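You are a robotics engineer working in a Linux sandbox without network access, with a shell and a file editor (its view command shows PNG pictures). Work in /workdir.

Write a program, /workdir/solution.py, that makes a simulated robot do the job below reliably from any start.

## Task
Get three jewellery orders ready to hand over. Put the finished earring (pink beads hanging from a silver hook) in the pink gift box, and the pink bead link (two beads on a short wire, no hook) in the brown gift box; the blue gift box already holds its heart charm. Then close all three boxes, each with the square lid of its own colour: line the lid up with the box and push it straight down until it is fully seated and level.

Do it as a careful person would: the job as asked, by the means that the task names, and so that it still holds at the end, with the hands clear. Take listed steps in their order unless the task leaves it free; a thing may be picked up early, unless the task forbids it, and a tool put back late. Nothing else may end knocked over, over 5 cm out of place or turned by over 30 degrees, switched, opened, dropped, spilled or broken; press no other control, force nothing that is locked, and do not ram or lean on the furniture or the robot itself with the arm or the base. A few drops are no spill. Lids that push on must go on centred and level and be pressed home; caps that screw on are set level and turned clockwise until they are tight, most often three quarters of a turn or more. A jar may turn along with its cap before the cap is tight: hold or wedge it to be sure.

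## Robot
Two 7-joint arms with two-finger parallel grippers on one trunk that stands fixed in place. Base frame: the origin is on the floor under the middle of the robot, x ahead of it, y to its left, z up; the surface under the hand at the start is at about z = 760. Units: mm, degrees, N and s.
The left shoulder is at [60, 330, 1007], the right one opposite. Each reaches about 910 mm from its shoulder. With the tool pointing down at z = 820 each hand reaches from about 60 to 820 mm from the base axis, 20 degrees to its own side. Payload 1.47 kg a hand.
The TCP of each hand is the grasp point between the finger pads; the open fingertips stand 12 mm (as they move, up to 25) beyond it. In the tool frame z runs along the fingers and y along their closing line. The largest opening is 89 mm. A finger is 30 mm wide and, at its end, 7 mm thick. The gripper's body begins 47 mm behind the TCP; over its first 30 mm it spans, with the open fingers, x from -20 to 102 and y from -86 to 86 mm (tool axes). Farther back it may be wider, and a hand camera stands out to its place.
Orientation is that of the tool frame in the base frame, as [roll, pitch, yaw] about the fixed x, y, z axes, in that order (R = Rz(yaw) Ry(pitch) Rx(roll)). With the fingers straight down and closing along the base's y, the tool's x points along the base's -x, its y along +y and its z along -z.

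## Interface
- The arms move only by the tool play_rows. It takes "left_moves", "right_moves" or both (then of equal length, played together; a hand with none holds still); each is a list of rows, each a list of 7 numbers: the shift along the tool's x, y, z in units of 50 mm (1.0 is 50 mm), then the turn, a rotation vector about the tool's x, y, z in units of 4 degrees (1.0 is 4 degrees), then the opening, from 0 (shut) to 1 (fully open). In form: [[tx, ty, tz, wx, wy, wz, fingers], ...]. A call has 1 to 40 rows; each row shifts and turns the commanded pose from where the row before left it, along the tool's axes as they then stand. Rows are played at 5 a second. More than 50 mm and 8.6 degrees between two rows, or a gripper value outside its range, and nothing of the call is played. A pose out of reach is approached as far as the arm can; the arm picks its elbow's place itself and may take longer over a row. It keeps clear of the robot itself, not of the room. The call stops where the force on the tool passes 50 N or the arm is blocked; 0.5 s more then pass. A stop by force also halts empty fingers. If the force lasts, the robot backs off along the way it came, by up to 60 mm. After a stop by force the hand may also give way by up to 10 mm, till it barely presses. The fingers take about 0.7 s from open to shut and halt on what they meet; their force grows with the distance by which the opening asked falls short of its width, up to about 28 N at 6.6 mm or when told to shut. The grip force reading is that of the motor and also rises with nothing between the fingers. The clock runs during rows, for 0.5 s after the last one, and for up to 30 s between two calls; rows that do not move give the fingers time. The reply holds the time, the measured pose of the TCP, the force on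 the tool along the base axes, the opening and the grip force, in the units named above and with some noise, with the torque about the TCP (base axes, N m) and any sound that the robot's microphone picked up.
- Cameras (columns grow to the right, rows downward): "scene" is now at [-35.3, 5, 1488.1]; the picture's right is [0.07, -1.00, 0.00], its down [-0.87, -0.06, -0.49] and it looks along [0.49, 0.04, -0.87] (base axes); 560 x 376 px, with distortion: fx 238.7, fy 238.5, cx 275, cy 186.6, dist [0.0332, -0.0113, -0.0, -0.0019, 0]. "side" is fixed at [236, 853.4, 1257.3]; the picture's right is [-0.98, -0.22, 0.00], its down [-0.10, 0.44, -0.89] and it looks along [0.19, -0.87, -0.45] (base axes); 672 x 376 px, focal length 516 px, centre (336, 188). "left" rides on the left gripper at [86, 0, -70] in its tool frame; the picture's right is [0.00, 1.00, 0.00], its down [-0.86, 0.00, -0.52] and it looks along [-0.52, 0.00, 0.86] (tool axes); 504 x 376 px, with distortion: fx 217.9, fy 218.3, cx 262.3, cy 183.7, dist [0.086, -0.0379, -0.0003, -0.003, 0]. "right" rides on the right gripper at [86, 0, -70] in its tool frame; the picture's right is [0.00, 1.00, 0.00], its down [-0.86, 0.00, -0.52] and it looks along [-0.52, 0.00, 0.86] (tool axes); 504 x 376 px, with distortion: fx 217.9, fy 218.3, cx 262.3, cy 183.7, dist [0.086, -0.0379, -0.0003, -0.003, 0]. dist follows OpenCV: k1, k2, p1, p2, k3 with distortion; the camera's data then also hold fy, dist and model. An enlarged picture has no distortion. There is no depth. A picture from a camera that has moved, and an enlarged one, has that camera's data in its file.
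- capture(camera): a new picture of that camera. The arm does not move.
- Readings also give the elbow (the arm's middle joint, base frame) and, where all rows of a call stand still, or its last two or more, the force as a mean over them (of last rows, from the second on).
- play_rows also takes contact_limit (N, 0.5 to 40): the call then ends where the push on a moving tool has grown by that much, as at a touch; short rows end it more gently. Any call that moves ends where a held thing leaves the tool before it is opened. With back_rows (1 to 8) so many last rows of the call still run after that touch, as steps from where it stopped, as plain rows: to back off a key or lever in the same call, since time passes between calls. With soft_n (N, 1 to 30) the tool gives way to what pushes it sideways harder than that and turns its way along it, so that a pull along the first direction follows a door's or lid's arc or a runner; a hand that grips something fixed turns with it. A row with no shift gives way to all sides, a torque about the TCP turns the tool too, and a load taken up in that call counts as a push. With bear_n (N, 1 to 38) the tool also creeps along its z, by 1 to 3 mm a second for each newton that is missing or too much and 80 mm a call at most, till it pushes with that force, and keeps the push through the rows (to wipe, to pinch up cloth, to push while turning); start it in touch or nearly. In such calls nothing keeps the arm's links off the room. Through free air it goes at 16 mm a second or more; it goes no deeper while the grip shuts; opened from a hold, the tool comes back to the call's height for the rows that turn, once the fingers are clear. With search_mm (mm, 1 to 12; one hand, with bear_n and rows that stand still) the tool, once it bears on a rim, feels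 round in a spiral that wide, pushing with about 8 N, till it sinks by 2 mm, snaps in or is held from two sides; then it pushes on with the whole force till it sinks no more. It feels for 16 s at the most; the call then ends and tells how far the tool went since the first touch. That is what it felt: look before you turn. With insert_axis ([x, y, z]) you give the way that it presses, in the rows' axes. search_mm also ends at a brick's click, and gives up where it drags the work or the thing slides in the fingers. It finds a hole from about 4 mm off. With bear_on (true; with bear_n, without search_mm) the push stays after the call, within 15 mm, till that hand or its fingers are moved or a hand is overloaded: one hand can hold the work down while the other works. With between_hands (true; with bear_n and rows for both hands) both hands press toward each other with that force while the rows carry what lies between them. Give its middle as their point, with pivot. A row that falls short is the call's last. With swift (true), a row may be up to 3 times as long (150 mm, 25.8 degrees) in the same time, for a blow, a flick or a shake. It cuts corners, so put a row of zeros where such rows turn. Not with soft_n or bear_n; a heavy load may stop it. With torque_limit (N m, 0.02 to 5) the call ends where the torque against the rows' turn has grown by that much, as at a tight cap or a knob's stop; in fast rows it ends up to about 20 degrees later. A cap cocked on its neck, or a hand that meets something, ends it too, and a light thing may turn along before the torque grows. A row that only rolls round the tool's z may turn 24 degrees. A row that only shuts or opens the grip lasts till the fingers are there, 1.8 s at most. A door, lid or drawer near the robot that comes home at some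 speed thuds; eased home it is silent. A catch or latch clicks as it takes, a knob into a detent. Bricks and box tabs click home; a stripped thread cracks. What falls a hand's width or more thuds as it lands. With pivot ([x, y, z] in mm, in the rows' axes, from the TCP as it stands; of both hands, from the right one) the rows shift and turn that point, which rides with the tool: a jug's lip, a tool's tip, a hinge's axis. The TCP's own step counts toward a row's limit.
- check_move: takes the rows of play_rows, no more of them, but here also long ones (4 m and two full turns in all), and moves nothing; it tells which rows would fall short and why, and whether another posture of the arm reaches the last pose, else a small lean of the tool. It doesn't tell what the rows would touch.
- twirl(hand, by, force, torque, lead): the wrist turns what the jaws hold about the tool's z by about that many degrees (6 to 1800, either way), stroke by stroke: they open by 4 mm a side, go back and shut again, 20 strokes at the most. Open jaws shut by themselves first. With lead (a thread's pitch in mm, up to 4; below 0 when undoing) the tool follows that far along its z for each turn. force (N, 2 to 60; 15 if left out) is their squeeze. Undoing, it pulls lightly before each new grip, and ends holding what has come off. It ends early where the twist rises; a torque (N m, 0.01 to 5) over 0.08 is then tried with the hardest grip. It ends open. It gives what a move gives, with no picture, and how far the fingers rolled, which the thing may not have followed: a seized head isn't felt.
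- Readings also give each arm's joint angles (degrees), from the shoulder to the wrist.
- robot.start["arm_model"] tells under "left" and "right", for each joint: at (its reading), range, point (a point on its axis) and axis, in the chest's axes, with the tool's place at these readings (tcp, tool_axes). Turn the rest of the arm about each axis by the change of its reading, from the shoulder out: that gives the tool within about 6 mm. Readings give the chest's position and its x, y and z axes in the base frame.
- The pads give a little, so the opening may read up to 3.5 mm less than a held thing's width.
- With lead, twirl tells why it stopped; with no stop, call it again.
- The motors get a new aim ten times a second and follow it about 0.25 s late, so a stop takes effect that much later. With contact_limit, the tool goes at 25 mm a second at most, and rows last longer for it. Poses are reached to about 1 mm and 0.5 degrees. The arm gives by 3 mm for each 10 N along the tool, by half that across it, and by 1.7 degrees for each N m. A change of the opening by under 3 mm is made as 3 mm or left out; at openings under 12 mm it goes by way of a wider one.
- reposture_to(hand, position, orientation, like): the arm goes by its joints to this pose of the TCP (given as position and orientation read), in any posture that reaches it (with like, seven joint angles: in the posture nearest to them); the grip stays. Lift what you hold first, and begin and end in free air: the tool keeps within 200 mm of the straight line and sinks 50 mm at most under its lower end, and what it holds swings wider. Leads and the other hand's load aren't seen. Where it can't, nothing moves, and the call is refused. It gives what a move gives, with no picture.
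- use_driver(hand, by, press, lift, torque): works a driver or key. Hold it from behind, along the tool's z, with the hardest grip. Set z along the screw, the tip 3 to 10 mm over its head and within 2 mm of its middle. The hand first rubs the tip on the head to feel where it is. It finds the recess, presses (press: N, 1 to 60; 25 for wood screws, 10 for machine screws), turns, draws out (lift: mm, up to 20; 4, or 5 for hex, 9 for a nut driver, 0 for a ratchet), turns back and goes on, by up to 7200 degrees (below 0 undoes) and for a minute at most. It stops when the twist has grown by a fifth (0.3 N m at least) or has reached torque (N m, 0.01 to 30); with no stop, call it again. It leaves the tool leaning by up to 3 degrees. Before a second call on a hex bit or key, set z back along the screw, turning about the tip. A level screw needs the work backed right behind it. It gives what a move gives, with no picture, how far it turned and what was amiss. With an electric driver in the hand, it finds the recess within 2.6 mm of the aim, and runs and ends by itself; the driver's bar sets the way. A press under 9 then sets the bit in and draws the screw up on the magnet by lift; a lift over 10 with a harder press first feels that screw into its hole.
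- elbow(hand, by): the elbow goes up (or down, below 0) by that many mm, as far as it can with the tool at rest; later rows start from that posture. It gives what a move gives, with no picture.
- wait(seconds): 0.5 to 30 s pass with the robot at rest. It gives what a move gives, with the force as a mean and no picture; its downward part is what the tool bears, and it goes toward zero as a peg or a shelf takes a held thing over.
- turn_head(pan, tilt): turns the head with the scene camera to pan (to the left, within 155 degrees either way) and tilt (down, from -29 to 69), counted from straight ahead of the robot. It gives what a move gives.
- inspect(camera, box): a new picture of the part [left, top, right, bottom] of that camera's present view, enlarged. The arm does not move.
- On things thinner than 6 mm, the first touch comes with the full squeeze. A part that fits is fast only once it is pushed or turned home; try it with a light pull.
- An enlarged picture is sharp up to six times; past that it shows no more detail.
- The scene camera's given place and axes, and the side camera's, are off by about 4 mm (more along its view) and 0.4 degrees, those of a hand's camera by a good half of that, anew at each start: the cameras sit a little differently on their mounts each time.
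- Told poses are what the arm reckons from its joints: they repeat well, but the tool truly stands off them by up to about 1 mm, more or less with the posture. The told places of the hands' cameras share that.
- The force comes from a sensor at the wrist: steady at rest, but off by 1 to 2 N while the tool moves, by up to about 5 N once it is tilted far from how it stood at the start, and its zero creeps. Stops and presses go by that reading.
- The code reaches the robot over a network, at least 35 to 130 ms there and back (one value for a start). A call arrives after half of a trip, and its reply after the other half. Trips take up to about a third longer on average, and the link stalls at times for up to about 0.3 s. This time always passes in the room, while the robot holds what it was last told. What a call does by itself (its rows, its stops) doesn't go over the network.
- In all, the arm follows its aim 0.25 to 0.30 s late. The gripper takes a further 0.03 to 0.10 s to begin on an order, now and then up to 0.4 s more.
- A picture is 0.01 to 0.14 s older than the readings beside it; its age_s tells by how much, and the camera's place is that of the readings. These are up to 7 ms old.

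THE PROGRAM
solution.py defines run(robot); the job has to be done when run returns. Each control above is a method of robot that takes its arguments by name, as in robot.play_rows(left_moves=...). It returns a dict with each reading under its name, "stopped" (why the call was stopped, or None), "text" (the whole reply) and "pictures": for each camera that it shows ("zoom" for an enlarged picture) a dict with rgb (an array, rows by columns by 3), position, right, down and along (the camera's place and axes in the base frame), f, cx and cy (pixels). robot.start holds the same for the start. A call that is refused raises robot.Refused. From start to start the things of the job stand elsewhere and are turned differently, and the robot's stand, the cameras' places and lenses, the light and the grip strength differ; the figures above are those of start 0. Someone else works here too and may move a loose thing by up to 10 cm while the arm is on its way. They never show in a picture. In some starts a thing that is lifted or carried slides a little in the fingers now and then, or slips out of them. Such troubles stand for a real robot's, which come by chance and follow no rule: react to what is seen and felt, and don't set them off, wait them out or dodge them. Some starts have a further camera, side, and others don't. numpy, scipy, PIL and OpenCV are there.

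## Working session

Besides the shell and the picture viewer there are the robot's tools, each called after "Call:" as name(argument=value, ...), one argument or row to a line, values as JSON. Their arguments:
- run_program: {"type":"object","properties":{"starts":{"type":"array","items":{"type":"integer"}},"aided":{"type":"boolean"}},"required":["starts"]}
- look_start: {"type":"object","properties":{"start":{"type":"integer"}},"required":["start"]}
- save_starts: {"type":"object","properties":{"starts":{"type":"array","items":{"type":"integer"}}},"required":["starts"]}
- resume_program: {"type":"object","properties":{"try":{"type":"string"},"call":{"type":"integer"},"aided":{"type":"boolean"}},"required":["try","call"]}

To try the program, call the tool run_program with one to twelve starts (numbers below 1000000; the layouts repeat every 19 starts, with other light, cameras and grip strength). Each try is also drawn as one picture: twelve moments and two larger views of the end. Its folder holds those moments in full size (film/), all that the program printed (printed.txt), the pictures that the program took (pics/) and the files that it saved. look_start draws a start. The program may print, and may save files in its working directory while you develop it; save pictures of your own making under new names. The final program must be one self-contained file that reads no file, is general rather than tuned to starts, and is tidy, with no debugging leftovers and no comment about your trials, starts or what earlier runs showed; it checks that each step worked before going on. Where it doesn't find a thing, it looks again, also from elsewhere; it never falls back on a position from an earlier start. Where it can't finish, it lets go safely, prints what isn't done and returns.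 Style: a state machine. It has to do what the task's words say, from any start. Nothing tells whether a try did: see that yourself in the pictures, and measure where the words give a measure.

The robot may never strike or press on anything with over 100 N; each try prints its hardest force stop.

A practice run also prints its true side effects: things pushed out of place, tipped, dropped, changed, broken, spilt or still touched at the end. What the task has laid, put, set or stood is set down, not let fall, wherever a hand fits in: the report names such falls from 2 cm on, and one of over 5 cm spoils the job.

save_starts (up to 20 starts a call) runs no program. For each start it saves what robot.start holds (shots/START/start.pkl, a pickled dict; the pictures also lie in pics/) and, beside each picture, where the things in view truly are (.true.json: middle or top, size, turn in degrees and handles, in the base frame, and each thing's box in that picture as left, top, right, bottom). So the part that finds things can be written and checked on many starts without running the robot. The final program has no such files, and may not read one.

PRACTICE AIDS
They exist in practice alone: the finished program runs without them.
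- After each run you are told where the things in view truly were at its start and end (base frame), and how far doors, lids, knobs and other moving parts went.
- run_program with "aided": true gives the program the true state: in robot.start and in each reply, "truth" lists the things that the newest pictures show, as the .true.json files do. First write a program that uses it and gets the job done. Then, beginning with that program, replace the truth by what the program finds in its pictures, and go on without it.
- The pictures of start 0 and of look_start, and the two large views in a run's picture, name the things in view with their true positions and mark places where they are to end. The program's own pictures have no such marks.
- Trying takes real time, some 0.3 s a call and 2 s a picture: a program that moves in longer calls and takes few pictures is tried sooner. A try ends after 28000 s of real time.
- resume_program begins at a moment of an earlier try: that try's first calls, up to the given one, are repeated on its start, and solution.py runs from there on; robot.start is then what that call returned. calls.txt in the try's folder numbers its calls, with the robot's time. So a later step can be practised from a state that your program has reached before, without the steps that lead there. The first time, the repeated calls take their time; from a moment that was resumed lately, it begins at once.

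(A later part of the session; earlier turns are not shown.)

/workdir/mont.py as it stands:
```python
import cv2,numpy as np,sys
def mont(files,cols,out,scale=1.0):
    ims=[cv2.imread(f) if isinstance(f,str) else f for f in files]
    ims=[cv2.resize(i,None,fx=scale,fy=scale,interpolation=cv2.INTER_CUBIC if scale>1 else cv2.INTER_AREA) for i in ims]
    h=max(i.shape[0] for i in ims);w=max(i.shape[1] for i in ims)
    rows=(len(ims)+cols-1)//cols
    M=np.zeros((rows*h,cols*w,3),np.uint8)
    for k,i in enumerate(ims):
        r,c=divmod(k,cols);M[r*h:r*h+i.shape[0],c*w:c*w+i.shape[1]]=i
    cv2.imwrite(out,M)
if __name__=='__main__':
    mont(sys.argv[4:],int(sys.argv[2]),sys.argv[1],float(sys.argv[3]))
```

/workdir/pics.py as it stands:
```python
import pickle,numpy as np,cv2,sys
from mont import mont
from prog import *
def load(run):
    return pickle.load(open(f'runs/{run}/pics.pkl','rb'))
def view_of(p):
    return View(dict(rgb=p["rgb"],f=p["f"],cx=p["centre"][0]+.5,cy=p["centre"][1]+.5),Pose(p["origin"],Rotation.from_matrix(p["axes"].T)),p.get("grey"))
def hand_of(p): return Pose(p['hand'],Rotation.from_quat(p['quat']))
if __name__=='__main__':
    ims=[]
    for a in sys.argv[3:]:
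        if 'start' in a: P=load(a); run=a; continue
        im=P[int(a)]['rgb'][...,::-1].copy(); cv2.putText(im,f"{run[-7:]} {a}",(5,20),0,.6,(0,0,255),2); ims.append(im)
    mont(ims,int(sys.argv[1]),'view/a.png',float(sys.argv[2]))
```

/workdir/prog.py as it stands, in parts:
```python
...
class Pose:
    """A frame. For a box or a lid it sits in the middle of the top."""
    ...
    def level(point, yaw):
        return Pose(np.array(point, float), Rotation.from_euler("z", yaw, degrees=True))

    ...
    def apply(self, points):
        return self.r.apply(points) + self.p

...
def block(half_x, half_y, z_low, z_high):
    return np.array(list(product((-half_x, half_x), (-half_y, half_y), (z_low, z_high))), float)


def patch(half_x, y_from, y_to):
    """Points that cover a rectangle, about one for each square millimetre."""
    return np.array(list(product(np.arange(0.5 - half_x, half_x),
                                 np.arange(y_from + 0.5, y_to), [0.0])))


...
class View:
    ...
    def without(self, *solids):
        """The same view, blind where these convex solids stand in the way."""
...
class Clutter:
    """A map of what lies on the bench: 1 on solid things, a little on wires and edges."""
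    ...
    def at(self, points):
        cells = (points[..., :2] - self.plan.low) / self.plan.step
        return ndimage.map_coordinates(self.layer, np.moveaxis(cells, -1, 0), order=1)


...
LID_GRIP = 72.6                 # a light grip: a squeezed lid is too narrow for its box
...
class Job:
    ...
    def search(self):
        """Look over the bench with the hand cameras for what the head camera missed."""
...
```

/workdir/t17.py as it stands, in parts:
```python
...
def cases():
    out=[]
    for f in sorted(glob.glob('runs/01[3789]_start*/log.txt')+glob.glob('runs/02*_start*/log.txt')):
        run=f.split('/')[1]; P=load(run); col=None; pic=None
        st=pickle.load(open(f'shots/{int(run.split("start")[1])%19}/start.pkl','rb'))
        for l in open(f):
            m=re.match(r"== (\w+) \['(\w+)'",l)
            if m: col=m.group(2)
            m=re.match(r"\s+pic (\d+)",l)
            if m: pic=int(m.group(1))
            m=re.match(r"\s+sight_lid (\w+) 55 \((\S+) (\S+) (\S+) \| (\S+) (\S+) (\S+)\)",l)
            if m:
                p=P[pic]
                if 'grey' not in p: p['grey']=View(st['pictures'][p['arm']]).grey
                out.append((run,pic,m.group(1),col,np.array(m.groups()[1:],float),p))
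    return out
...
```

```bash
cd /workdir && grep -h CYC runs/021_start*/log.txt
```

```text
CYC pink |73.8| 74.5/1.1 74.5/0.3 74.5/1.4 74.5/0.5 |73.4| 74.5/1.5 74.2/2.4 74.5/1.5 74.5/2.3 |73.0| 74.2/2.7 74.2/1.7 74.2/2.6 74.2/2.1 |72.6| 74.2/2.1 74.2/2.6 74.2/2.2 74.2/2.4 |72.2| 74.2/4.1 74.2/2.7 74.2/4.4 74.2/2.9 |71.8| 74.2/3.8 74.2/4.8 73.4/4.6 73.4/4.6 |71.2| 73.4/5.2 73.4/5.4 73.4/4.5 73.4/4.2 |70.4| 73.4/6.8 73.4/7.3 73.4/7.5 73.4/7.2
CYC brown |73.8| 74.5/1.0 74.5/0.1 74.5/1.8 74.5/1.1 |73.4| 74.2/1.1 74.2/2.4 74.5/0.2 74.2/1.3 |73.0| 74.2/1.8 74.2/2.5 74.2/2.4 74.2/2.5 |72.6| 74.2/2.4 74.2/2.3 74.2/1.9 74.2/2.5 |72.2| L74.2/4.4 74.2/2.7 74.2/4.2 74.2/3.8 |71.8| 74.2/4.9 74.2/4.8 74.2/4.8 74.2/5.3 |71.2| 74.2/4.9 73.4/4.9 73.4/5.1 73.4/4.9 |70.4| 73.4/7.0 73.4/7.0 73.4/7.7 73.4/7.3
CYC blue |73.8| 74.5/1.2 74.5/0.4 74.5/1.5 74.5/1.2 |73.4| 74.5/1.9 74.2/2.2 74.5/1.1 74.5/1.9 |73.0| 74.2/2.2 74.2/2.4 74.2/2.2 74.2/2.6 |72.6| 74.2/2.1 74.2/2.5 74.2/2.2 74.2/2.6 |72.2| 74.2/3.7 74.2/3.5 74.2/4.2 74.2/2.9 |71.8| L74.2/4.2 74.2/4.7 73.4/4.7 73.4/5.0 |71.2| 74.2/5.0 74.2/5.4 73.4/4.8 73.4/4.8 |70.4| 73.4/7.3 73.4/7.0 73.4/7.5 73.4/6.8
CYC pink |73.8| 74.3/1.3 74.3/0.7 74.3/1.5 74.3/0.6 |73.4| 74.3/1.8 74.0/2.0 74.3/1.2 74.3/1.5 |73.0| 74.0/2.0 74.0/2.0 74.0/2.2 74.0/2.6 |72.6| L74.0/3.1 L72.7/0.1 73.6/1.7 73.6/1.9 |72.2| L73.6/3.2 73.6/2.8 L71.3/0.0 72.7/1.0 |71.8| 72.7/2.0 72.7/2.7 72.7/2.6 72.7/2.9 |71.2| L72.4/3.2 L72.4/3.0 L72.7/2.8 L72.4/3.3 |70.4| 72.4/4.4 72.4/4.5 72.4/4.5 72.4/4.7
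CYC brown |73.8| 74.3/1.3 74.3/0.1 74.3/1.3 74.3/0.4 |73.4| 74.3/1.9 74.3/2.2 74.0/2.3 74.3/0.9 |73.0| L74.0/0.7! 74.0/2.1 74.0/2.3 74.0/2.6 |72.6| 74.0/2.1 74.0/1.9 74.0/2.3 74.0/2.4 |72.2| L73.6/4.9 73.6/3.0 73.6/5.3 73.6/3.2 |71.8| 73.6/4.3 73.6/5.4 73.6/6.1 73.6/5.8 |71.2| 73.6/6.4 73.3/6.5 73.3/6.5 73.3/6.3 |70.4| L73.3/9.1 73.3/9.9 73.3/9.7 73.3/8.0
CYC blue |73.8| 74.3/0.5 74.3/0.7 74.3/1.9 74.3/0.6 |73.4| 74.3/1.7 74.0/2.0 74.3/1.0 74.3/2.0 |73.0| L74.3/1.1! 74.0/2.1 74.0/1.7 74.0/2.3 |72.6| L74.0/3.7 L74.0/3.3 L74.0/3.6 L74.0/3.3 |72.2| 74.0/4.4 73.6/5.6 73.6/5.5 73.6/5.6 |71.8| 73.6/6.0 73.6/6.3 73.6/5.7 73.6/5.8 |71.2| 73.6/7.8 73.6/7.0 73.6/6.5 73.6/6.9 |70.4| 73.6/9.0 73.3/9.2 73.3/9.6 73.3/9.9
```

```bash
cd /workdir
python3 - <<'E'
import cv2
from mont import mont
ims=[cv2.imread(f'runs/017_start10/film/{n}.png') for n in ('08_183s','09_221s','10_274s','11_312s')]
print(ims[0].shape)
mont(ims,2,'view/a.png',0.9)
E
```

```text
(400, 640, 3)
```

View /workdir/view/a.png

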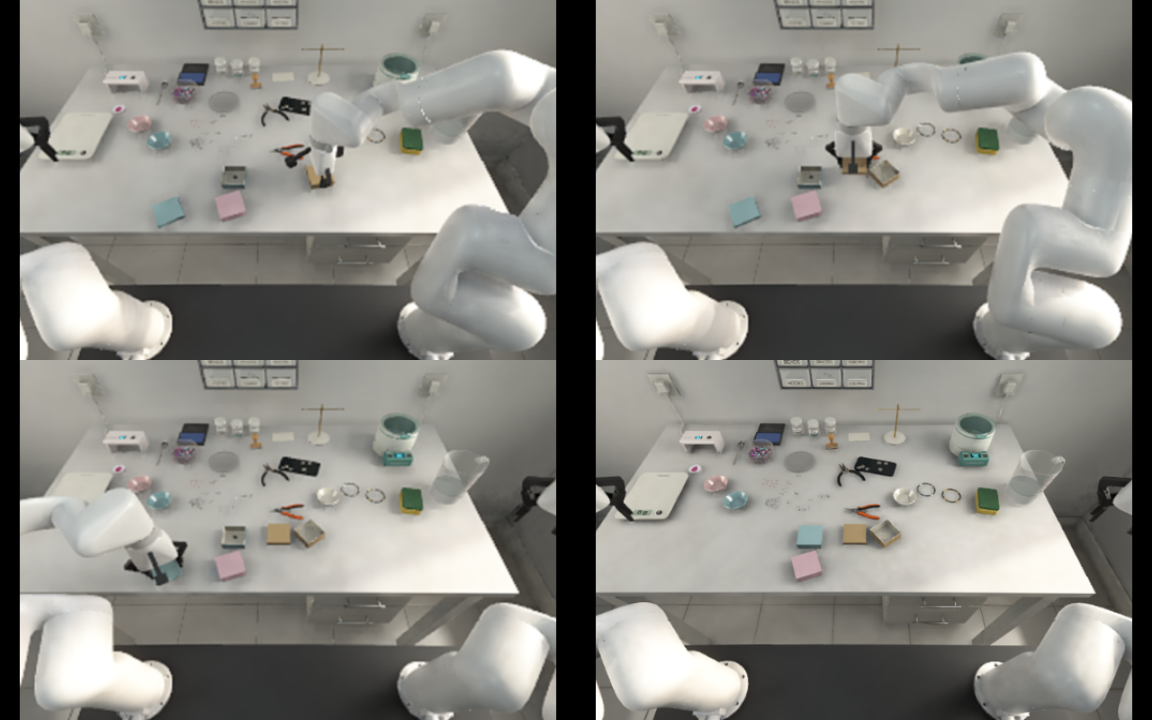

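```bash
cd /workdir && cat > t24.py <<'E'
from pics import *
import re,glob
for f in sorted(glob.glob('runs/01[37]_start*/log.txt')):
    run=f.split('/')[1]; P=load(run); out=[]
    L=open(f).read().split('\n')
    for i,l in enumerate(L):
        if l.strip().startswith('grasp'):
            pic=int(re.search(r'pic (\d+)',L[i-2]).group(1)); m=re.search(r'\[\(\[(\S+), (\S+)\], (\S+),',L[i-1])
            beads=Pose.level([float(m.group(1)),float(m.group(2)),763],float(m.group(3)))
            c=Clutter(view_of(P[pic]).without(beads.apply(block(8,4.5,-3,3))),beads.p-45,beads.p+45,.5)
            c.layer=cv2.GaussianBlur(c.layer,(0,0),2.0)
            out.append('%s %s'%([round(c.at(beads.apply(patch(9,a,b))).sum()) for a,b in ((5,9),(-9,-5))],re.sub(r'\s+',' ',l)[7:].replace('opening','o').replace('turn','t')))
    print(run[:11],' | '.join(out[:4]))
E
python3 t24.py
```

```text
013_start1 [1, 0] [-6. 0. 0.] t 0 o 18.0 | [0, 0] [-2. -0. 0.] t 0 o 18.0 | [0, 2] [-7.9 1.4 0. ] t -10 o 18.0
013_start12 [0, 0] [-6. 0. 0.] t 0 o 18.0 | [0, 0] [0. 0. 0.] t 0 o 18.0
013_start15 [0, 9] [6.9 4. 0. ] t 30 o 18.0 | [0, 0] [ 4. -0. 0.] t 0 o 18.0
013_start16 [1, 0] [-6. -0. 0.] t 0 o 18.0 | [0, 0] [0. 0. 0.] t 0 o 18.0
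013_start2 [1, 0] [-6. 0. 0.] t 0 o 18.0 | [0, 0] [4. 0. 0.] t 0 o 18.0
013_start4 [1, 0] [-6. 0. 0.] t 0 o 18.0 | [0, 0] [0. 0. 0.] t 0 o 18.0
013_start5 [0, 0] [-6. 0. 0.] t 0 o 18.0 | [0, 0] [0. 0. 0.] t 0 o 18.0
013_start7 [0, 0] [0. 0. 0.] t 0 o 18.0
017_start0 [0, 0] [-6. 0. 0.] t 0 o 18.0 | [0, 0] [0. 0. 0.] t 0 o 18.0
017_start10 [0, 0] [-6. 0. 0.] t 0 o 18.0 | [0, 0] [0. 0. 0.] t 0 o 18.0
017_start11 [1, 0] [-6. 0. 0.] t 0 o 18.0 | [0, 0] [0. 0. 0.] t 0 o 18.0
017_start12 [0, 0] [-6. 0. 0.] t 0 o 18.0 | [0, 0] [-6. 0. 0.] t 0 o 18.0 | [0, 0] [-6. 0. 0.] t 0 o 18.0 | [0, 0] [0. 0. 0.] t 0 o 18.0
017_start13 [0, 0] [-6. 0. 0.] t 0 o 18.0 | [0, 0] [0. 0. 0.] t 0 o 18.0
017_start3 [0, 0] [-6. -0. 0.] t 0 o 18.0 | [0, 0] [-6. 0. 0.] t 0 o 18.0 | [0, 0] [-6. -0. 0.] t 0 o 18.0 | [0, 0] [0. 0. 0.] t 0 o 18.0
017_start6 [1, 0] [-6. 0. 0.] t 0 o 18.0 | [0, 0] [-6. -0. 0.] t 0 o 18.0 | [0, 0] [-6. 0. 0.] t 0 o 18.0 | [0, 0] [-4. 0. 0.] t 0 o 18.0
017_start7 [23, 24] [14. 0. 0.] t 0 o 13.0 | [35, 2] [11.6 -7.9 0. ] t -30 o 18.0 | [26, 8] [12.5 -6.6 0. ] t -20 o 18.0 | [0, 0] [ 6. -0. 0.] t 0 o 18.0
017_start8 [1, 0] [-6. 0. 0.] t 0 o 18.0 | [0, 0] [0. 0. 0.] t 0 o 18.0
017_start9 [0, 0] [-6. 0. 0.] t 0 o 18.0 | [0, 0] [0. 0. 0.] t 0 o 18.0
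```

```bash
cd /workdir; ls; cat build.sh; wc -l vision.py control.py debug.py
```

```text
__pycache__
base.py
build.sh
control.py
control_old1.py
control_old2.py
data.py
debug.py
e.py
exp1.py
exp2.py
exp3.py
exp4.py
exp5.py
exp6.py
exp7.py
exp_head.py
jewel_truth.pkl
layouts.pkl
lg.py
lp.py
mont.py
pics
pics.py
prog.py
runs
shots
solution.py
st.py
start0
t10.py
t11.py
t12.py
t13.py
t14.py
t15.py
t16.py
t17.py
t18.py
t19.py
t2.py
t20.py
t21.py
t22.py
t23.py
t24.py
t3.py
t4.py
t5.py
t6.py
t7.py
t8.py
t9.py
t_survey.py
tools_truth.py
view
vision.py
vision_old2.py
#!/bin/bash
# ./build.sh dev | final
cd /workdir
if [ "$1" = final ]; then cat vision.py control.py > solution.py; else cat vision.py control.py debug.py $2 > solution.py; fi
cat vision.py control.py > prog.py
python3 -m py_compile solution.py && wc -l solution.py
  540 vision.py
  721 control.py
  110 debug.py
 1371 total
```

```bash
cd /workdir; cat vision.py
```

```text
"""Pack two pieces of jewellery into their gift boxes and close three boxes.

The head camera surveys the bench, the hand cameras measure each thing just
before it is touched, and a state machine checks every step before the next.
Units are mm, degrees, N and s; places are in the robot's base frame.
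"""
from contextlib import suppress
from dataclasses import dataclass
from enum import Enum, auto
from functools import cached_property, partial
from itertools import product

import cv2
import numpy as np
from scipy import ndimage
from scipy.spatial.transform import Rotation

# ------------------------------------------------------------------ the things
TABLE = 760.0
BOX_HALF, BOX_HEIGHT, BOX_WALL = 35.0, 26.0, 1.5
LID_HALF, LID_HEIGHT = 37.25, 12.0
RIM = TABLE + BOX_HEIGHT
LID_LYING = TABLE + LID_HEIGHT          # top of a lid that lies on the bench
LID_SEATED = RIM + 1.5                  # top of a lid that is pressed home
BEAD_RADIUS = 3.0
# Hue of the card as (log red/green, log blue/green), relative to the grey bench.
HUES = {"pink": np.array([0.15, 0.075]),
        "brown": np.array([0.15, -0.265]),
        "blue": np.array([-0.195, 0.03])}
UP = np.array([0.0, 0.0, 1.0])
SIDES = [np.array(n, float) for n in ((1, 0, 0), (0, 1, 0), (-1, 0, 0), (0, -1, 0))]


def unit(v):
    return v / np.linalg.norm(v, axis=-1, keepdims=True)


def heading(yaw):
    return np.array([np.cos(np.radians(yaw)), np.sin(np.radians(yaw)), 0.0])


def wrap(angle, period=360.0):
    return (angle + period / 2) % period - period / 2


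def at_height(point, z):
    return np.array([point[0], point[1], z], float)


def apart(a, b):
    return float(np.hypot(a[0] - b[0], a[1] - b[1]))


@dataclass
class Pose:
    """A frame. For a box or a lid it sits in the middle of the top."""
    p: np.ndarray
    r: Rotation

    @staticmethod
    def level(point, yaw):
        return Pose(np.array(point, float), Rotation.from_euler("z", yaw, degrees=True))

    def __mul__(self, other):
        return Pose(self.apply(other.p), self.r * other.r)

    def apply(self, points):
        return self.r.apply(points) + self.p

    def inverse(self):
        return Pose(-self.r.inv().apply(self.p), self.r.inv())

    def moved(self, shift):
        return Pose(self.p + shift, self.r)

    @property
    def yaw(self):
        x = self.r.apply([1.0, 0, 0])
        return float(np.degrees(np.arctan2(x[1], x[0])))

    @property
    def tilt(self):
        return float(np.degrees(np.arccos(min(1.0, abs(self.r.apply(UP)[2])))))


def block(half_x, half_y, z_low, z_high):
    return np.array(list(product((-half_x, half_x), (-half_y, half_y), (z_low, z_high))), float)


def patch(half_x, y_from, y_to):
    """Points that cover a rectangle, about one for each square millimetre."""
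    return np.array(list(product(np.arange(0.5 - half_x, half_x),
                                 np.arange(y_from + 0.5, y_to), [0.0])))


def outside(square, half, points):
    """How far points lie outside a square; below zero within it."""
    return np.abs(square.inverse().apply(points)[..., :2]).max(-1) - half


BOX_SOLID = block(BOX_HALF + 1, BOX_HALF + 1, -BOX_HEIGHT, 0.5)
LID_SOLID = block(LID_HALF + 0.5, LID_HALF + 0.5, -LID_HEIGHT, 0.5)


# -------------------------------------------------------------------- pictures
def log_hue(rgb):
    logs = np.log(rgb + 4.0)
    return np.stack([logs[..., 0] - logs[..., 1], logs[..., 2] - logs[..., 1]], -1)


def log_light(rgb):
    return np.log(rgb.mean(-1) + 4.0)


def likeness(hue, colour):
    """From 0 to 1: how much a hue looks like the card of this colour."""
    size = np.linalg.norm(HUES[colour])
    axis = HUES[colour] / size
    along = hue @ axis / size
    across = np.abs(hue @ np.array([-axis[1], axis[0]])) / size
    return (np.clip(along, 0, 1) * np.clip(2.0 - across / 0.35, 0, 1)
            * np.clip(3.5 - along, 0, 1)).astype(np.float32)


def told_camera(picture):
    axes = np.column_stack([picture["right"], picture["down"], picture["along"]])
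    return Pose(np.array(picture["position"], float), Rotation.from_matrix(axes))


class View:
    """A picture without distortion, together with its camera."""

    def __init__(self, picture, camera=None, known_grey=None):
        camera = camera or told_camera(picture)
        self.rgb = picture["rgb"].astype(np.float32)
        self.origin, self.axes = camera.p, camera.r.as_matrix().T
        self.f = picture["f"]
        self.centre = np.array([picture["cx"], picture["cy"]]) - 0.5
        self.clear = self.rgb.max(-1) > 0
        self.known_grey = known_grey

    @staticmethod
    def stitched(pictures):
        """One wide view out of several enlargements from the same camera pose."""
        f = pictures[0]["f"]
        boxes = [(np.array([[0, 0], p["rgb"].shape[1::-1]]) - [p["cx"], p["cy"]]) * f / p["f"]
                 for p in pictures]
        low, high = np.min(boxes, (0, 1)), np.max(boxes, (0, 1))
        size = tuple(int(n) for n in high - low)
        total = np.zeros(size[::-1] + (4,), np.float32)
        for p, box in zip(pictures, boxes):
            scale = f / p["f"]
            to_wide = np.column_stack([scale * np.eye(2), box[0] - low + (scale - 1) / 2])
            inside = np.pad(np.ones(np.subtract(p["rgb"].shape[:2], 4), np.uint8), 2)
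            weight = cv2.distanceTransform(inside, cv2.DIST_L1, 3)[..., None]
            total += cv2.warpAffine(np.dstack([p["rgb"] * weight, weight]), to_wide, size)
        rgb = total[..., :3] / np.maximum(total[..., 3:], 1e-6)
        return View({**pictures[0], "rgb": rgb, "cx": -low[0], "cy": -low[1]})

    def depth(self, points):
        return (points - self.origin) @ self.axes[2]

    def project(self, points):
        local = (points - self.origin) @ self.axes.T
        return self.f * local[..., :2] / np.maximum(local[..., 2:], 1e-3) + self.centre

    def sample(self, pixels):
        return cv2.remap(self.rgb, pixels.astype(np.float32), None, cv2.INTER_LINEAR,
                         borderMode=cv2.BORDER_REPLICATE)

    def shows(self, pixels):
        col, row = np.moveaxis(np.round(np.clip(pixels, -1, 1e5)).astype(int), -1, 0)
        rows, cols = self.clear.shape
        inside = (col >= 0) & (col < cols) & (row >= 0) & (row < rows)
        return inside & self.clear[np.clip(row, 0, rows - 1), np.clip(col, 0, cols - 1)]

    def without(self, *solids):
        """The same view, blind where these convex solids stand in the way."""
        view = object.__new__(View)
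        mask = self.clear.astype(np.uint8)
        for corners in solids:
            outline = np.clip(self.project(corners), -1e4, 1e4).astype(np.int32)
            cv2.fillConvexPoly(mask, cv2.convexHull(outline), 0)
        view.__dict__.update(self.__dict__, clear=mask > 0)
        return view

    @cached_property
    def grey(self):
        """The hue of the bare bench: the commonest one among the light pixels."""
        smooth = cv2.blur(self.rgb, (5, 5))[::4, ::4][self.clear[::4, ::4]]
        hues = log_hue(smooth[smooth.mean(-1) > 0.6 * np.median(smooth)])
        grey, radii = self.known_grey, (0.04, 0.04)
        if grey is None:
            grey, radii = np.median(hues, 0), (0.1, 0.05, 0.05)
        for radius in radii:
            near = hues[np.linalg.norm(hues - grey, axis=1) < radius]
            grey = np.median(near, 0) if len(near) > 0.1 * len(hues) else grey
        return grey


class Plan:
    """A view redrawn as seen from above, true to scale at one height."""

    def __init__(self, view, low, high, z, step):
        self.low, self.z, self.step = np.array(low[:2], float), z, step
        x, y = np.meshgrid(np.arange(low[0], high[0], step),
                           np.arange(low[1], high[1], step), indexing="ij")
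        points = np.dstack([x, y, np.full_like(x, z)])
        pixels = view.project(points)
        pixels_per_cell = step * view.f / max(view.depth(points.mean((0, 1))), 50.0)
        source = cv2.GaussianBlur(view.rgb, (0, 0), max(0.3, 0.35 * pixels_per_cell))
        self.rgb = cv2.remap(source, pixels.astype(np.float32), None, cv2.INTER_LINEAR,
                             borderMode=cv2.BORDER_REPLICATE)
        self.seen = view.shows(pixels)
        self.hue = log_hue(self.rgb) - view.grey.astype(np.float32)
        self.light = log_light(self.rgb)

    @staticmethod
    def around(view, point, radius, z, step):
        return Plan(view, point - radius, point + radius, z, step)

    def points(self, cells):
        xy = self.low + np.asarray(cells) * self.step
        return np.concatenate([xy, np.full(xy.shape[:-1] + (1,), self.z)], -1)

    def background(self, layer, width):
        """The local median of a layer over about this width."""
        skip = max(1, round(width / self.step / 9))
        filled = np.where(self.seen, layer, np.median(layer[self.seen]) if self.seen.any() else 0)
        small = cv2.resize(filled.astype(np.float32), None, fx=1 / skip, fy=1 / skip,
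                           interpolation=cv2.INTER_AREA)
        small = ndimage.median_filter(small, 9, mode="nearest")
        return cv2.resize(small, layer.shape[::-1], interpolation=cv2.INTER_LINEAR)

    def local_hue(self, width):
        return self.hue - np.dstack([self.background(self.hue[..., i], width) for i in (0, 1)])

    def squares(self, layer, bands, turn, least, most):
        """Best places for a square pattern: bands of (from, to, weight) round its middle."""
        reach = int(1.42 * bands[-1][1] / self.step) + 1
        x, y = np.mgrid[-reach:reach + 1, -reach:reach + 1] * self.step
        layer = np.where(self.seen, layer, 0).astype(np.float32)
        yaws, scores = np.arange(0, 90, turn), []
        for yaw in yaws:
            c, s, _ = heading(yaw)
            out = np.maximum(np.abs(c * x + s * y), np.abs(c * y - s * x))
            masks = [np.clip((np.minimum(out - a, b - out)) / self.step + 0.5, 0, 1)
                     for a, b, _ in bands]
            kernel = sum(band[2] * m / m.sum() for band, m in zip(bands, masks))
            scores.append(cv2.filter2D(layer, -1, kernel.astype(np.float32),
                                       borderType=cv2.BORDER_CONSTANT))
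        best, which = np.max(scores, 0), np.argmax(scores, 0)
        peaks = np.argwhere((best == ndimage.maximum_filter(best, int(30 / self.step)))
                            & (best > least))
        peaks = sorted(map(tuple, peaks), key=lambda cell: -best[cell])[:most]
        return [Pose.level(self.points(cell), yaws[which[cell]]) for cell in peaks]


# ---------------------------------------------------------------- edge fitting
FLAT = (1, 1, 0, 0, 0, 1)       # which of x, y, z and the three turns a fit may change
LEVEL = (1, 1, 1, 0, 0, 1)
FREE = (1, 1, 1, 1, 1, 1)
SHIFT = (1, 1, 1, 0, 0, 0)
PROFILE_STEP = 0.5              # pixels between the samples across an edge


@dataclass
class Fit:
    pose: Pose
    share: float = 0.0          # of the visible outline, the part that matches
    length: float = 0.0         # the length that matches


def slope(profiles):
    return ndimage.gaussian_filter1d(profiles, 1.0 / PROFILE_STEP, axis=1, order=1,
                                     mode="nearest") / PROFILE_STEP


def fit_edges(view, pose, outline, respond, reaches, free):
    """Move a pose till the edges of its outline lie on the peaks of a response.

    outline(pose, view) lists (start, end, outward) in the thing's own frame;
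    respond(profiles, pixels per mm) rates the samples across those edges.
    """
    fit, free = Fit(pose), np.array(free, bool)
    for reach in reaches:
        body, runs, outs = [], [], []
        for start, end, outward in outline(pose, view):
            count = max(2, int(np.linalg.norm(end - start) / 1.5))
            body += list(np.linspace(start, end, count + 2)[1:-1])
            runs += [unit(end - start)] * count
            outs += [outward] * count
        body = np.array(body)
        points = pose.apply(body)
        pixels = view.project(points)
        run = unit(view.project(points + pose.r.apply(runs)) - pixels)
        out = view.project(points + pose.r.apply(outs)) - pixels
        normal = run[:, ::-1] * [1, -1]
        across = (out * normal).sum(1)
        normal *= np.where(across < 0, -1, 1)[:, None]
        scale = view.f / max(np.median(view.depth(points)), 20.0)
        keep = view.shows(pixels - 2 * normal) & view.shows(pixels + 2 * normal)
        if keep.sum() < 8:
            return Fit(pose)
        body, pixels, normal, run = body[keep], pixels[keep], normal[keep], run[keep]
        span, margin = max(reach * scale, 1.5), 1.5 * scale + 3
        offsets = np.arange(-(span + margin), span + margin, PROFILE_STEP)
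        lines = pixels[:, None] + offsets[:, None] * normal[:, None]
        profiles = np.mean([view.sample(lines + k * max(0.5 * scale, 1) * run[:, None])
                            for k in (-1, -0.5, 0, 0.5, 1)], 0)
        response = respond(profiles, np.abs(across[keep]))
        peak = np.argmax(np.where(np.abs(offsets) <= span, response, -np.inf), 1)
        before, top, after = (response[np.arange(len(peak)), peak + k] for k in (-1, 0, 1))
        found = (top > 1) & (top >= before) & (top >= after)
        fine = 0.5 * (after - before) / np.maximum(2 * top - before - after, 1e-6)
        targets = pixels + (offsets[peak] + PROFILE_STEP * np.clip(fine, -1, 1))[:, None] * normal
        tolerance = max(0.2 * reach * scale, 0.5)
        for widen in (4, 2, 1, 1):
            points = pose.apply(body)
            pixels = view.project(points)
            misses = ((targets - pixels) * normal).sum(1)
            by_shift = np.stack([((view.project(points + 0.1 * e) - pixels) * normal).sum(1) * 10
                                 for e in np.eye(3)], 1)
            jacobian = np.hstack([by_shift, np.cross(points - pose.p, by_shift) / 40])[:, free]
            weighted = jacobian.T * found / (1 + (misses / (widen * tolerance)) ** 2) ** 2
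            change = np.zeros(6)
            change[free] = np.linalg.solve(
                weighted @ jacobian + 0.01 * scale ** 2 * np.eye(free.sum()), weighted @ misses)
            pose = Pose(pose.p + change[:3], Rotation.from_rotvec(change[3:] / 40) * pose.r)
        good = found & (np.abs(misses) < max(0.35 * scale, 0.9))
        fit = Fit(pose, good.mean(), 1.5 * good.sum())
    return fit


def any_edge(profiles, _):
    return np.linalg.norm(slope(profiles), axis=2) / (0.012 * profiles.mean((1, 2))[:, None] + 0.3)


def dark_edge(profiles, _):
    return slope(profiles.mean(2)) / 5.0


def colour_edge(view, colour):
    def respond(profiles, _):
        smooth = ndimage.uniform_filter1d(profiles, 3, axis=1)
        return -slope(likeness(log_hue(smooth) - view.grey, colour)) / 0.05
    return respond


def light_line(profiles, scales):
    """Response to a box's rim: two edges a wall apart, mostly with the lighter part between."""
    rise = slope(log_light(profiles))
    half = np.maximum(0.5 * BOX_WALL * scales, 1.0)[:, None] / PROFILE_STEP
    rows, cols = np.indices(rise.shape).astype(float)
    inner = ndimage.map_coordinates(rise, [rows, cols - half], order=1, mode="nearest")
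    outer = -ndimage.map_coordinates(rise, [rows, cols + half], order=1, mode="nearest")
    return sum(np.tanh(np.maximum(edge, -0.25 * edge) / 0.12) for edge in (inner, outer)) / 0.1


def faces_camera(pose, view, normal, half):
    return (pose.inverse().apply(view.origin) @ normal) > half


def rim_outline(pose, view):
    half = BOX_HALF - BOX_WALL / 2
    return [(half * n - (half - 1) * np.cross(UP, n), half * n + (half - 1) * np.cross(UP, n), n)
            for n in SIDES]


def lid_outline(pose, view, width):
    """The silhouette: the lower edge of each side in view, else its upper edge."""
    edges = []
    shown = [faces_camera(pose, view, n, LID_HALF) for n in SIDES]
    for i, n in enumerate(SIDES):
        along = SIDES[(i + 1) % 4]
        middle = LID_HALF * n - LID_HEIGHT * UP * shown[i]
        edges.append((middle - (LID_HALF - 1) * along, middle + (LID_HALF - 1) * along, n))
        if shown[i] != shown[(i + 1) % 4]:
            corner = LID_HALF * (n + along)
            edges.append((corner, corner - LID_HEIGHT * UP, along if shown[i] else n))
    return np.array(edges) * [1, width / (2 * LID_HALF), 1]


def fit_box(view, pose, free, reach=5.0):
    rough = fit_edges(view, pose, rim_outline, light_line, (reach, 0.6 * reach), FLAT)
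    return fit_edges(view, rough.pose, rim_outline, light_line, (2.5, 1.5, 0.8), free)


def fit_lid(view, pose, colour, free, width=2 * LID_HALF):
    """Fit a lid; between the fingers it is narrower than it is long."""
    rough = fit_edges(view, pose, partial(lid_outline, width=width), colour_edge(view, colour),
                      (6.0, 3.6, 2.0), free)
    if view.f / view.depth(rough.pose.p) < 1.5:
        return rough
    return refit_lid(view, rough.pose, free, width)


def refit_lid(view, pose, free, width):
    """The fine part of the fit, for a lid whose place is known to a millimetre."""
    return fit_edges(view, pose, partial(lid_outline, width=width), any_edge, (1.0, 0.7), free)


# -------------------------------------------------------------- boxes and lids
def colours_at(view, points):
    """How much these points look like each colour of card; None if they are not in view."""
    pixels = view.project(points)
    pixels = pixels[view.shows(pixels)]
    if len(pixels) < 20:
        return None
    hue = log_hue(view.sample(pixels[None])[0]) - view.grey
    return {colour: float(likeness(hue, colour).mean()) for colour in HUES}


def find_boxes(view, low, high, free=FLAT):
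    """The open boxes in a part of the bench, the clearest first, as (colour, pose).

    The colour is None where the view shows none of the outer walls.
    """
    plan = Plan(view, low, high, RIM, 1.25)
    detail = np.clip(plan.light - cv2.GaussianBlur(plan.light, (0, 0), 2.5), -0.05, 0.05) / 0.05
    bands = ((29.5, 32.5, -0.7), (33.0, 35.5, 1.0), (36.0, 38.5, -0.3))
    ranked = []
    for guess in plan.squares(detail, bands, 3, 0.25, 8):
        fit = fit_box(view, guess, free, 3.5)
        box, eye = fit.pose, view.origin[2] - RIM
        if fit.share < 0.6 or fit.length < 120 or abs(box.p[2] - RIM) > 4:
            continue
        spots = [BOX_HALF * n + a * np.cross(UP, n) - d * UP for n in SIDES
                 if faces_camera(box, view, n, BOX_HALF + 0.2 * eye)
                 for a in np.linspace(-30, 30, 21) for d in (7, 11, 15, 19)]
        walls = colours_at(view, box.apply(spots)) if spots else None
        if walls is None:
            ranked.append((fit.share, None, box))
        elif max(walls.values()) > 0.3:
            ranked.append((fit.share + max(walls.values()), max(walls, key=walls.get), box))
    return [entry[1:] for entry in sorted(ranked, key=lambda entry: -entry[0])]


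def find_lid(view, colour, low, high, free):
    """The pose of this colour's lid in a part of the bench, or None.

    A fit that may change the height also looks for it at the height of a box.
    """
    bands = ((-9.0, 35.0, 1.0), (40.0, 48.0, -0.5))
    fits = []
    for z in (LID_LYING, LID_SEATED + 3)[:1 + free[2]]:
        plan = Plan(view, low, high, z, 2.0)
        fits += [fit_lid(view, guess, colour, free)
                 for guess in plan.squares(likeness(plan.hue, colour), bands, 5, 0.5, 3)]
    fits = [fit for fit in fits if fit.share > 0.53 and fit.length > 150]
    return max(fits, key=lambda fit: fit.share).pose if fits else None


def is_seated(lid):
    return abs(lid.p[2] - LID_SEATED) < 1.8 and lid.tilt < 1.5


# ------------------------------------------------------------------- jewellery
@dataclass
class Jewel:
    """A pair of beads. Its x axis runs along the wire, toward the hook if there is one."""
    pose: Pose
    score: float
    wire: np.ndarray            # points of the bare wire that hangs on the beads

    @property
    def kind(self):
        return "earring" if len(self.wire) > 25 else "link"


def disc(radius):
    size = 2 * int(round(radius)) + 1
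    return cv2.getStructuringElement(cv2.MORPH_ELLIPSE, (size, size))


def attached_wire(view, centre):
    """Thin dark or glinting lines that run on from the beads, beyond their own loops."""
    plan = Plan.around(view, centre, 40, TABLE + 1.5, 0.5)
    light = cv2.GaussianBlur(plan.light, (0, 0), 0.7)
    dark = cv2.morphologyEx(light, cv2.MORPH_BLACKHAT, disc(4))
    points = plan.points(np.moveaxis(np.indices(dark.shape), 0, -1))
    out = np.linalg.norm(points[..., :2] - centre[:2], axis=2)
    thin = plan.seen & (dark > max(0.09, 3.5 * np.median(dark)))
    labels, _ = ndimage.label(cv2.dilate(thin.astype(np.uint8), disc(2)) | (out < 7))
    return points[thin & (labels == labels[80, 80]) & (out > 12.5)]


def find_jewels(view, low, high, step, least):
    """Pairs of pink beads in a part of the bench, the likeliest first."""
    plan = Plan(view, low, high, TABLE + BEAD_RADIUS, step)
    hue = cv2.GaussianBlur(plan.hue, (0, 0), 0.8 / step)
    magenta = np.minimum(hue.sum(2), 3 * hue[..., 1] + 0.35)
    spots = cv2.morphologyEx(magenta, cv2.MORPH_TOPHAT, disc(6 / step))
    pink = np.clip(np.minimum(spots, magenta + 0.1) / 0.25, 0, 1) * plan.seen
    pink *= (hue[..., 0] < 0.45) & (plan.light > np.median(plan.light[plan.seen]) - 1.1)
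    not_bare = np.clip(np.abs(hue - np.median(hue[plan.seen], 0)).max(2) / 0.06 - 0.5, 0, 1)
    reach = int(16 / step)
    x, y = np.mgrid[-reach:reach + 1, -reach:reach + 1] * step

    def mean(layer, weights):
        return cv2.filter2D(layer.astype(np.float32), -1, weights / weights.sum())

    yaws, scores = np.arange(0, 180, 15), []
    for yaw in yaws:
        c, s, _ = heading(yaw)
        along, across = c * x + s * y, c * y - s * x
        one, other = (mean(pink, np.exp(-((along - at) ** 2 + across ** 2) / 4.5))
                      for at in (-3.7, 3.7))
        out = np.hypot(np.maximum(np.abs(along) - 4, 0), across)
        around = mean(pink, np.exp(-(out - 7.5) ** 2 / 2))
        scores.append(np.sqrt(np.maximum(one * other, 0)) - around)
    best = np.max(scores, 0) - 0.6 * mean(not_bare, np.exp(-(np.hypot(x, y) - 12) ** 2 / 8))
    peaks = np.argwhere((best == ndimage.maximum_filter(best, int(16 / step))) & (best > least))
    jewels = []
    for cell in sorted(map(tuple, peaks), key=lambda cell: -best[cell])[:8]:
        turns = np.array([score[cell] for score in scores])
        yaw = np.degrees(np.angle(turns @ np.exp(2j * np.radians(yaws)))) / 2
        centre = plan.points(cell)
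        wire = attached_wire(view, centre)
        if ((wire - centre) @ heading(yaw)).sum() < 0:
            yaw += 180
        jewels.append(Jewel(Pose.level(centre, yaw), float(best[cell]), wire))
    return jewels


class Clutter:
    """A map of what lies on the bench: 1 on solid things, a little on wires and edges."""

    def __init__(self, view, low, high, step):
        plan = self.plan = Plan(view, low, high, TABLE + 2, step)
        light = cv2.GaussianBlur(plan.light, (0, 0), 1.0)
        coloured = np.abs(cv2.GaussianBlur(plan.hue, (0, 0), 1.5)).max(2) > 0.12
        dark = light < np.percentile(light[plan.seen], 70) - 0.8
        solid = cv2.morphologyEx((coloured | dark).astype(np.uint8), cv2.MORPH_OPEN, disc(3))
        lines = np.hypot(*np.gradient(light)) > 0.035
        self.layer = np.maximum(solid, 0.15 * lines) * plan.seen

    def at(self, points):
        cells = (points[..., :2] - self.plan.low) / self.plan.step
        return ndimage.map_coordinates(self.layer, np.moveaxis(cells, -1, 0), order=1)
```

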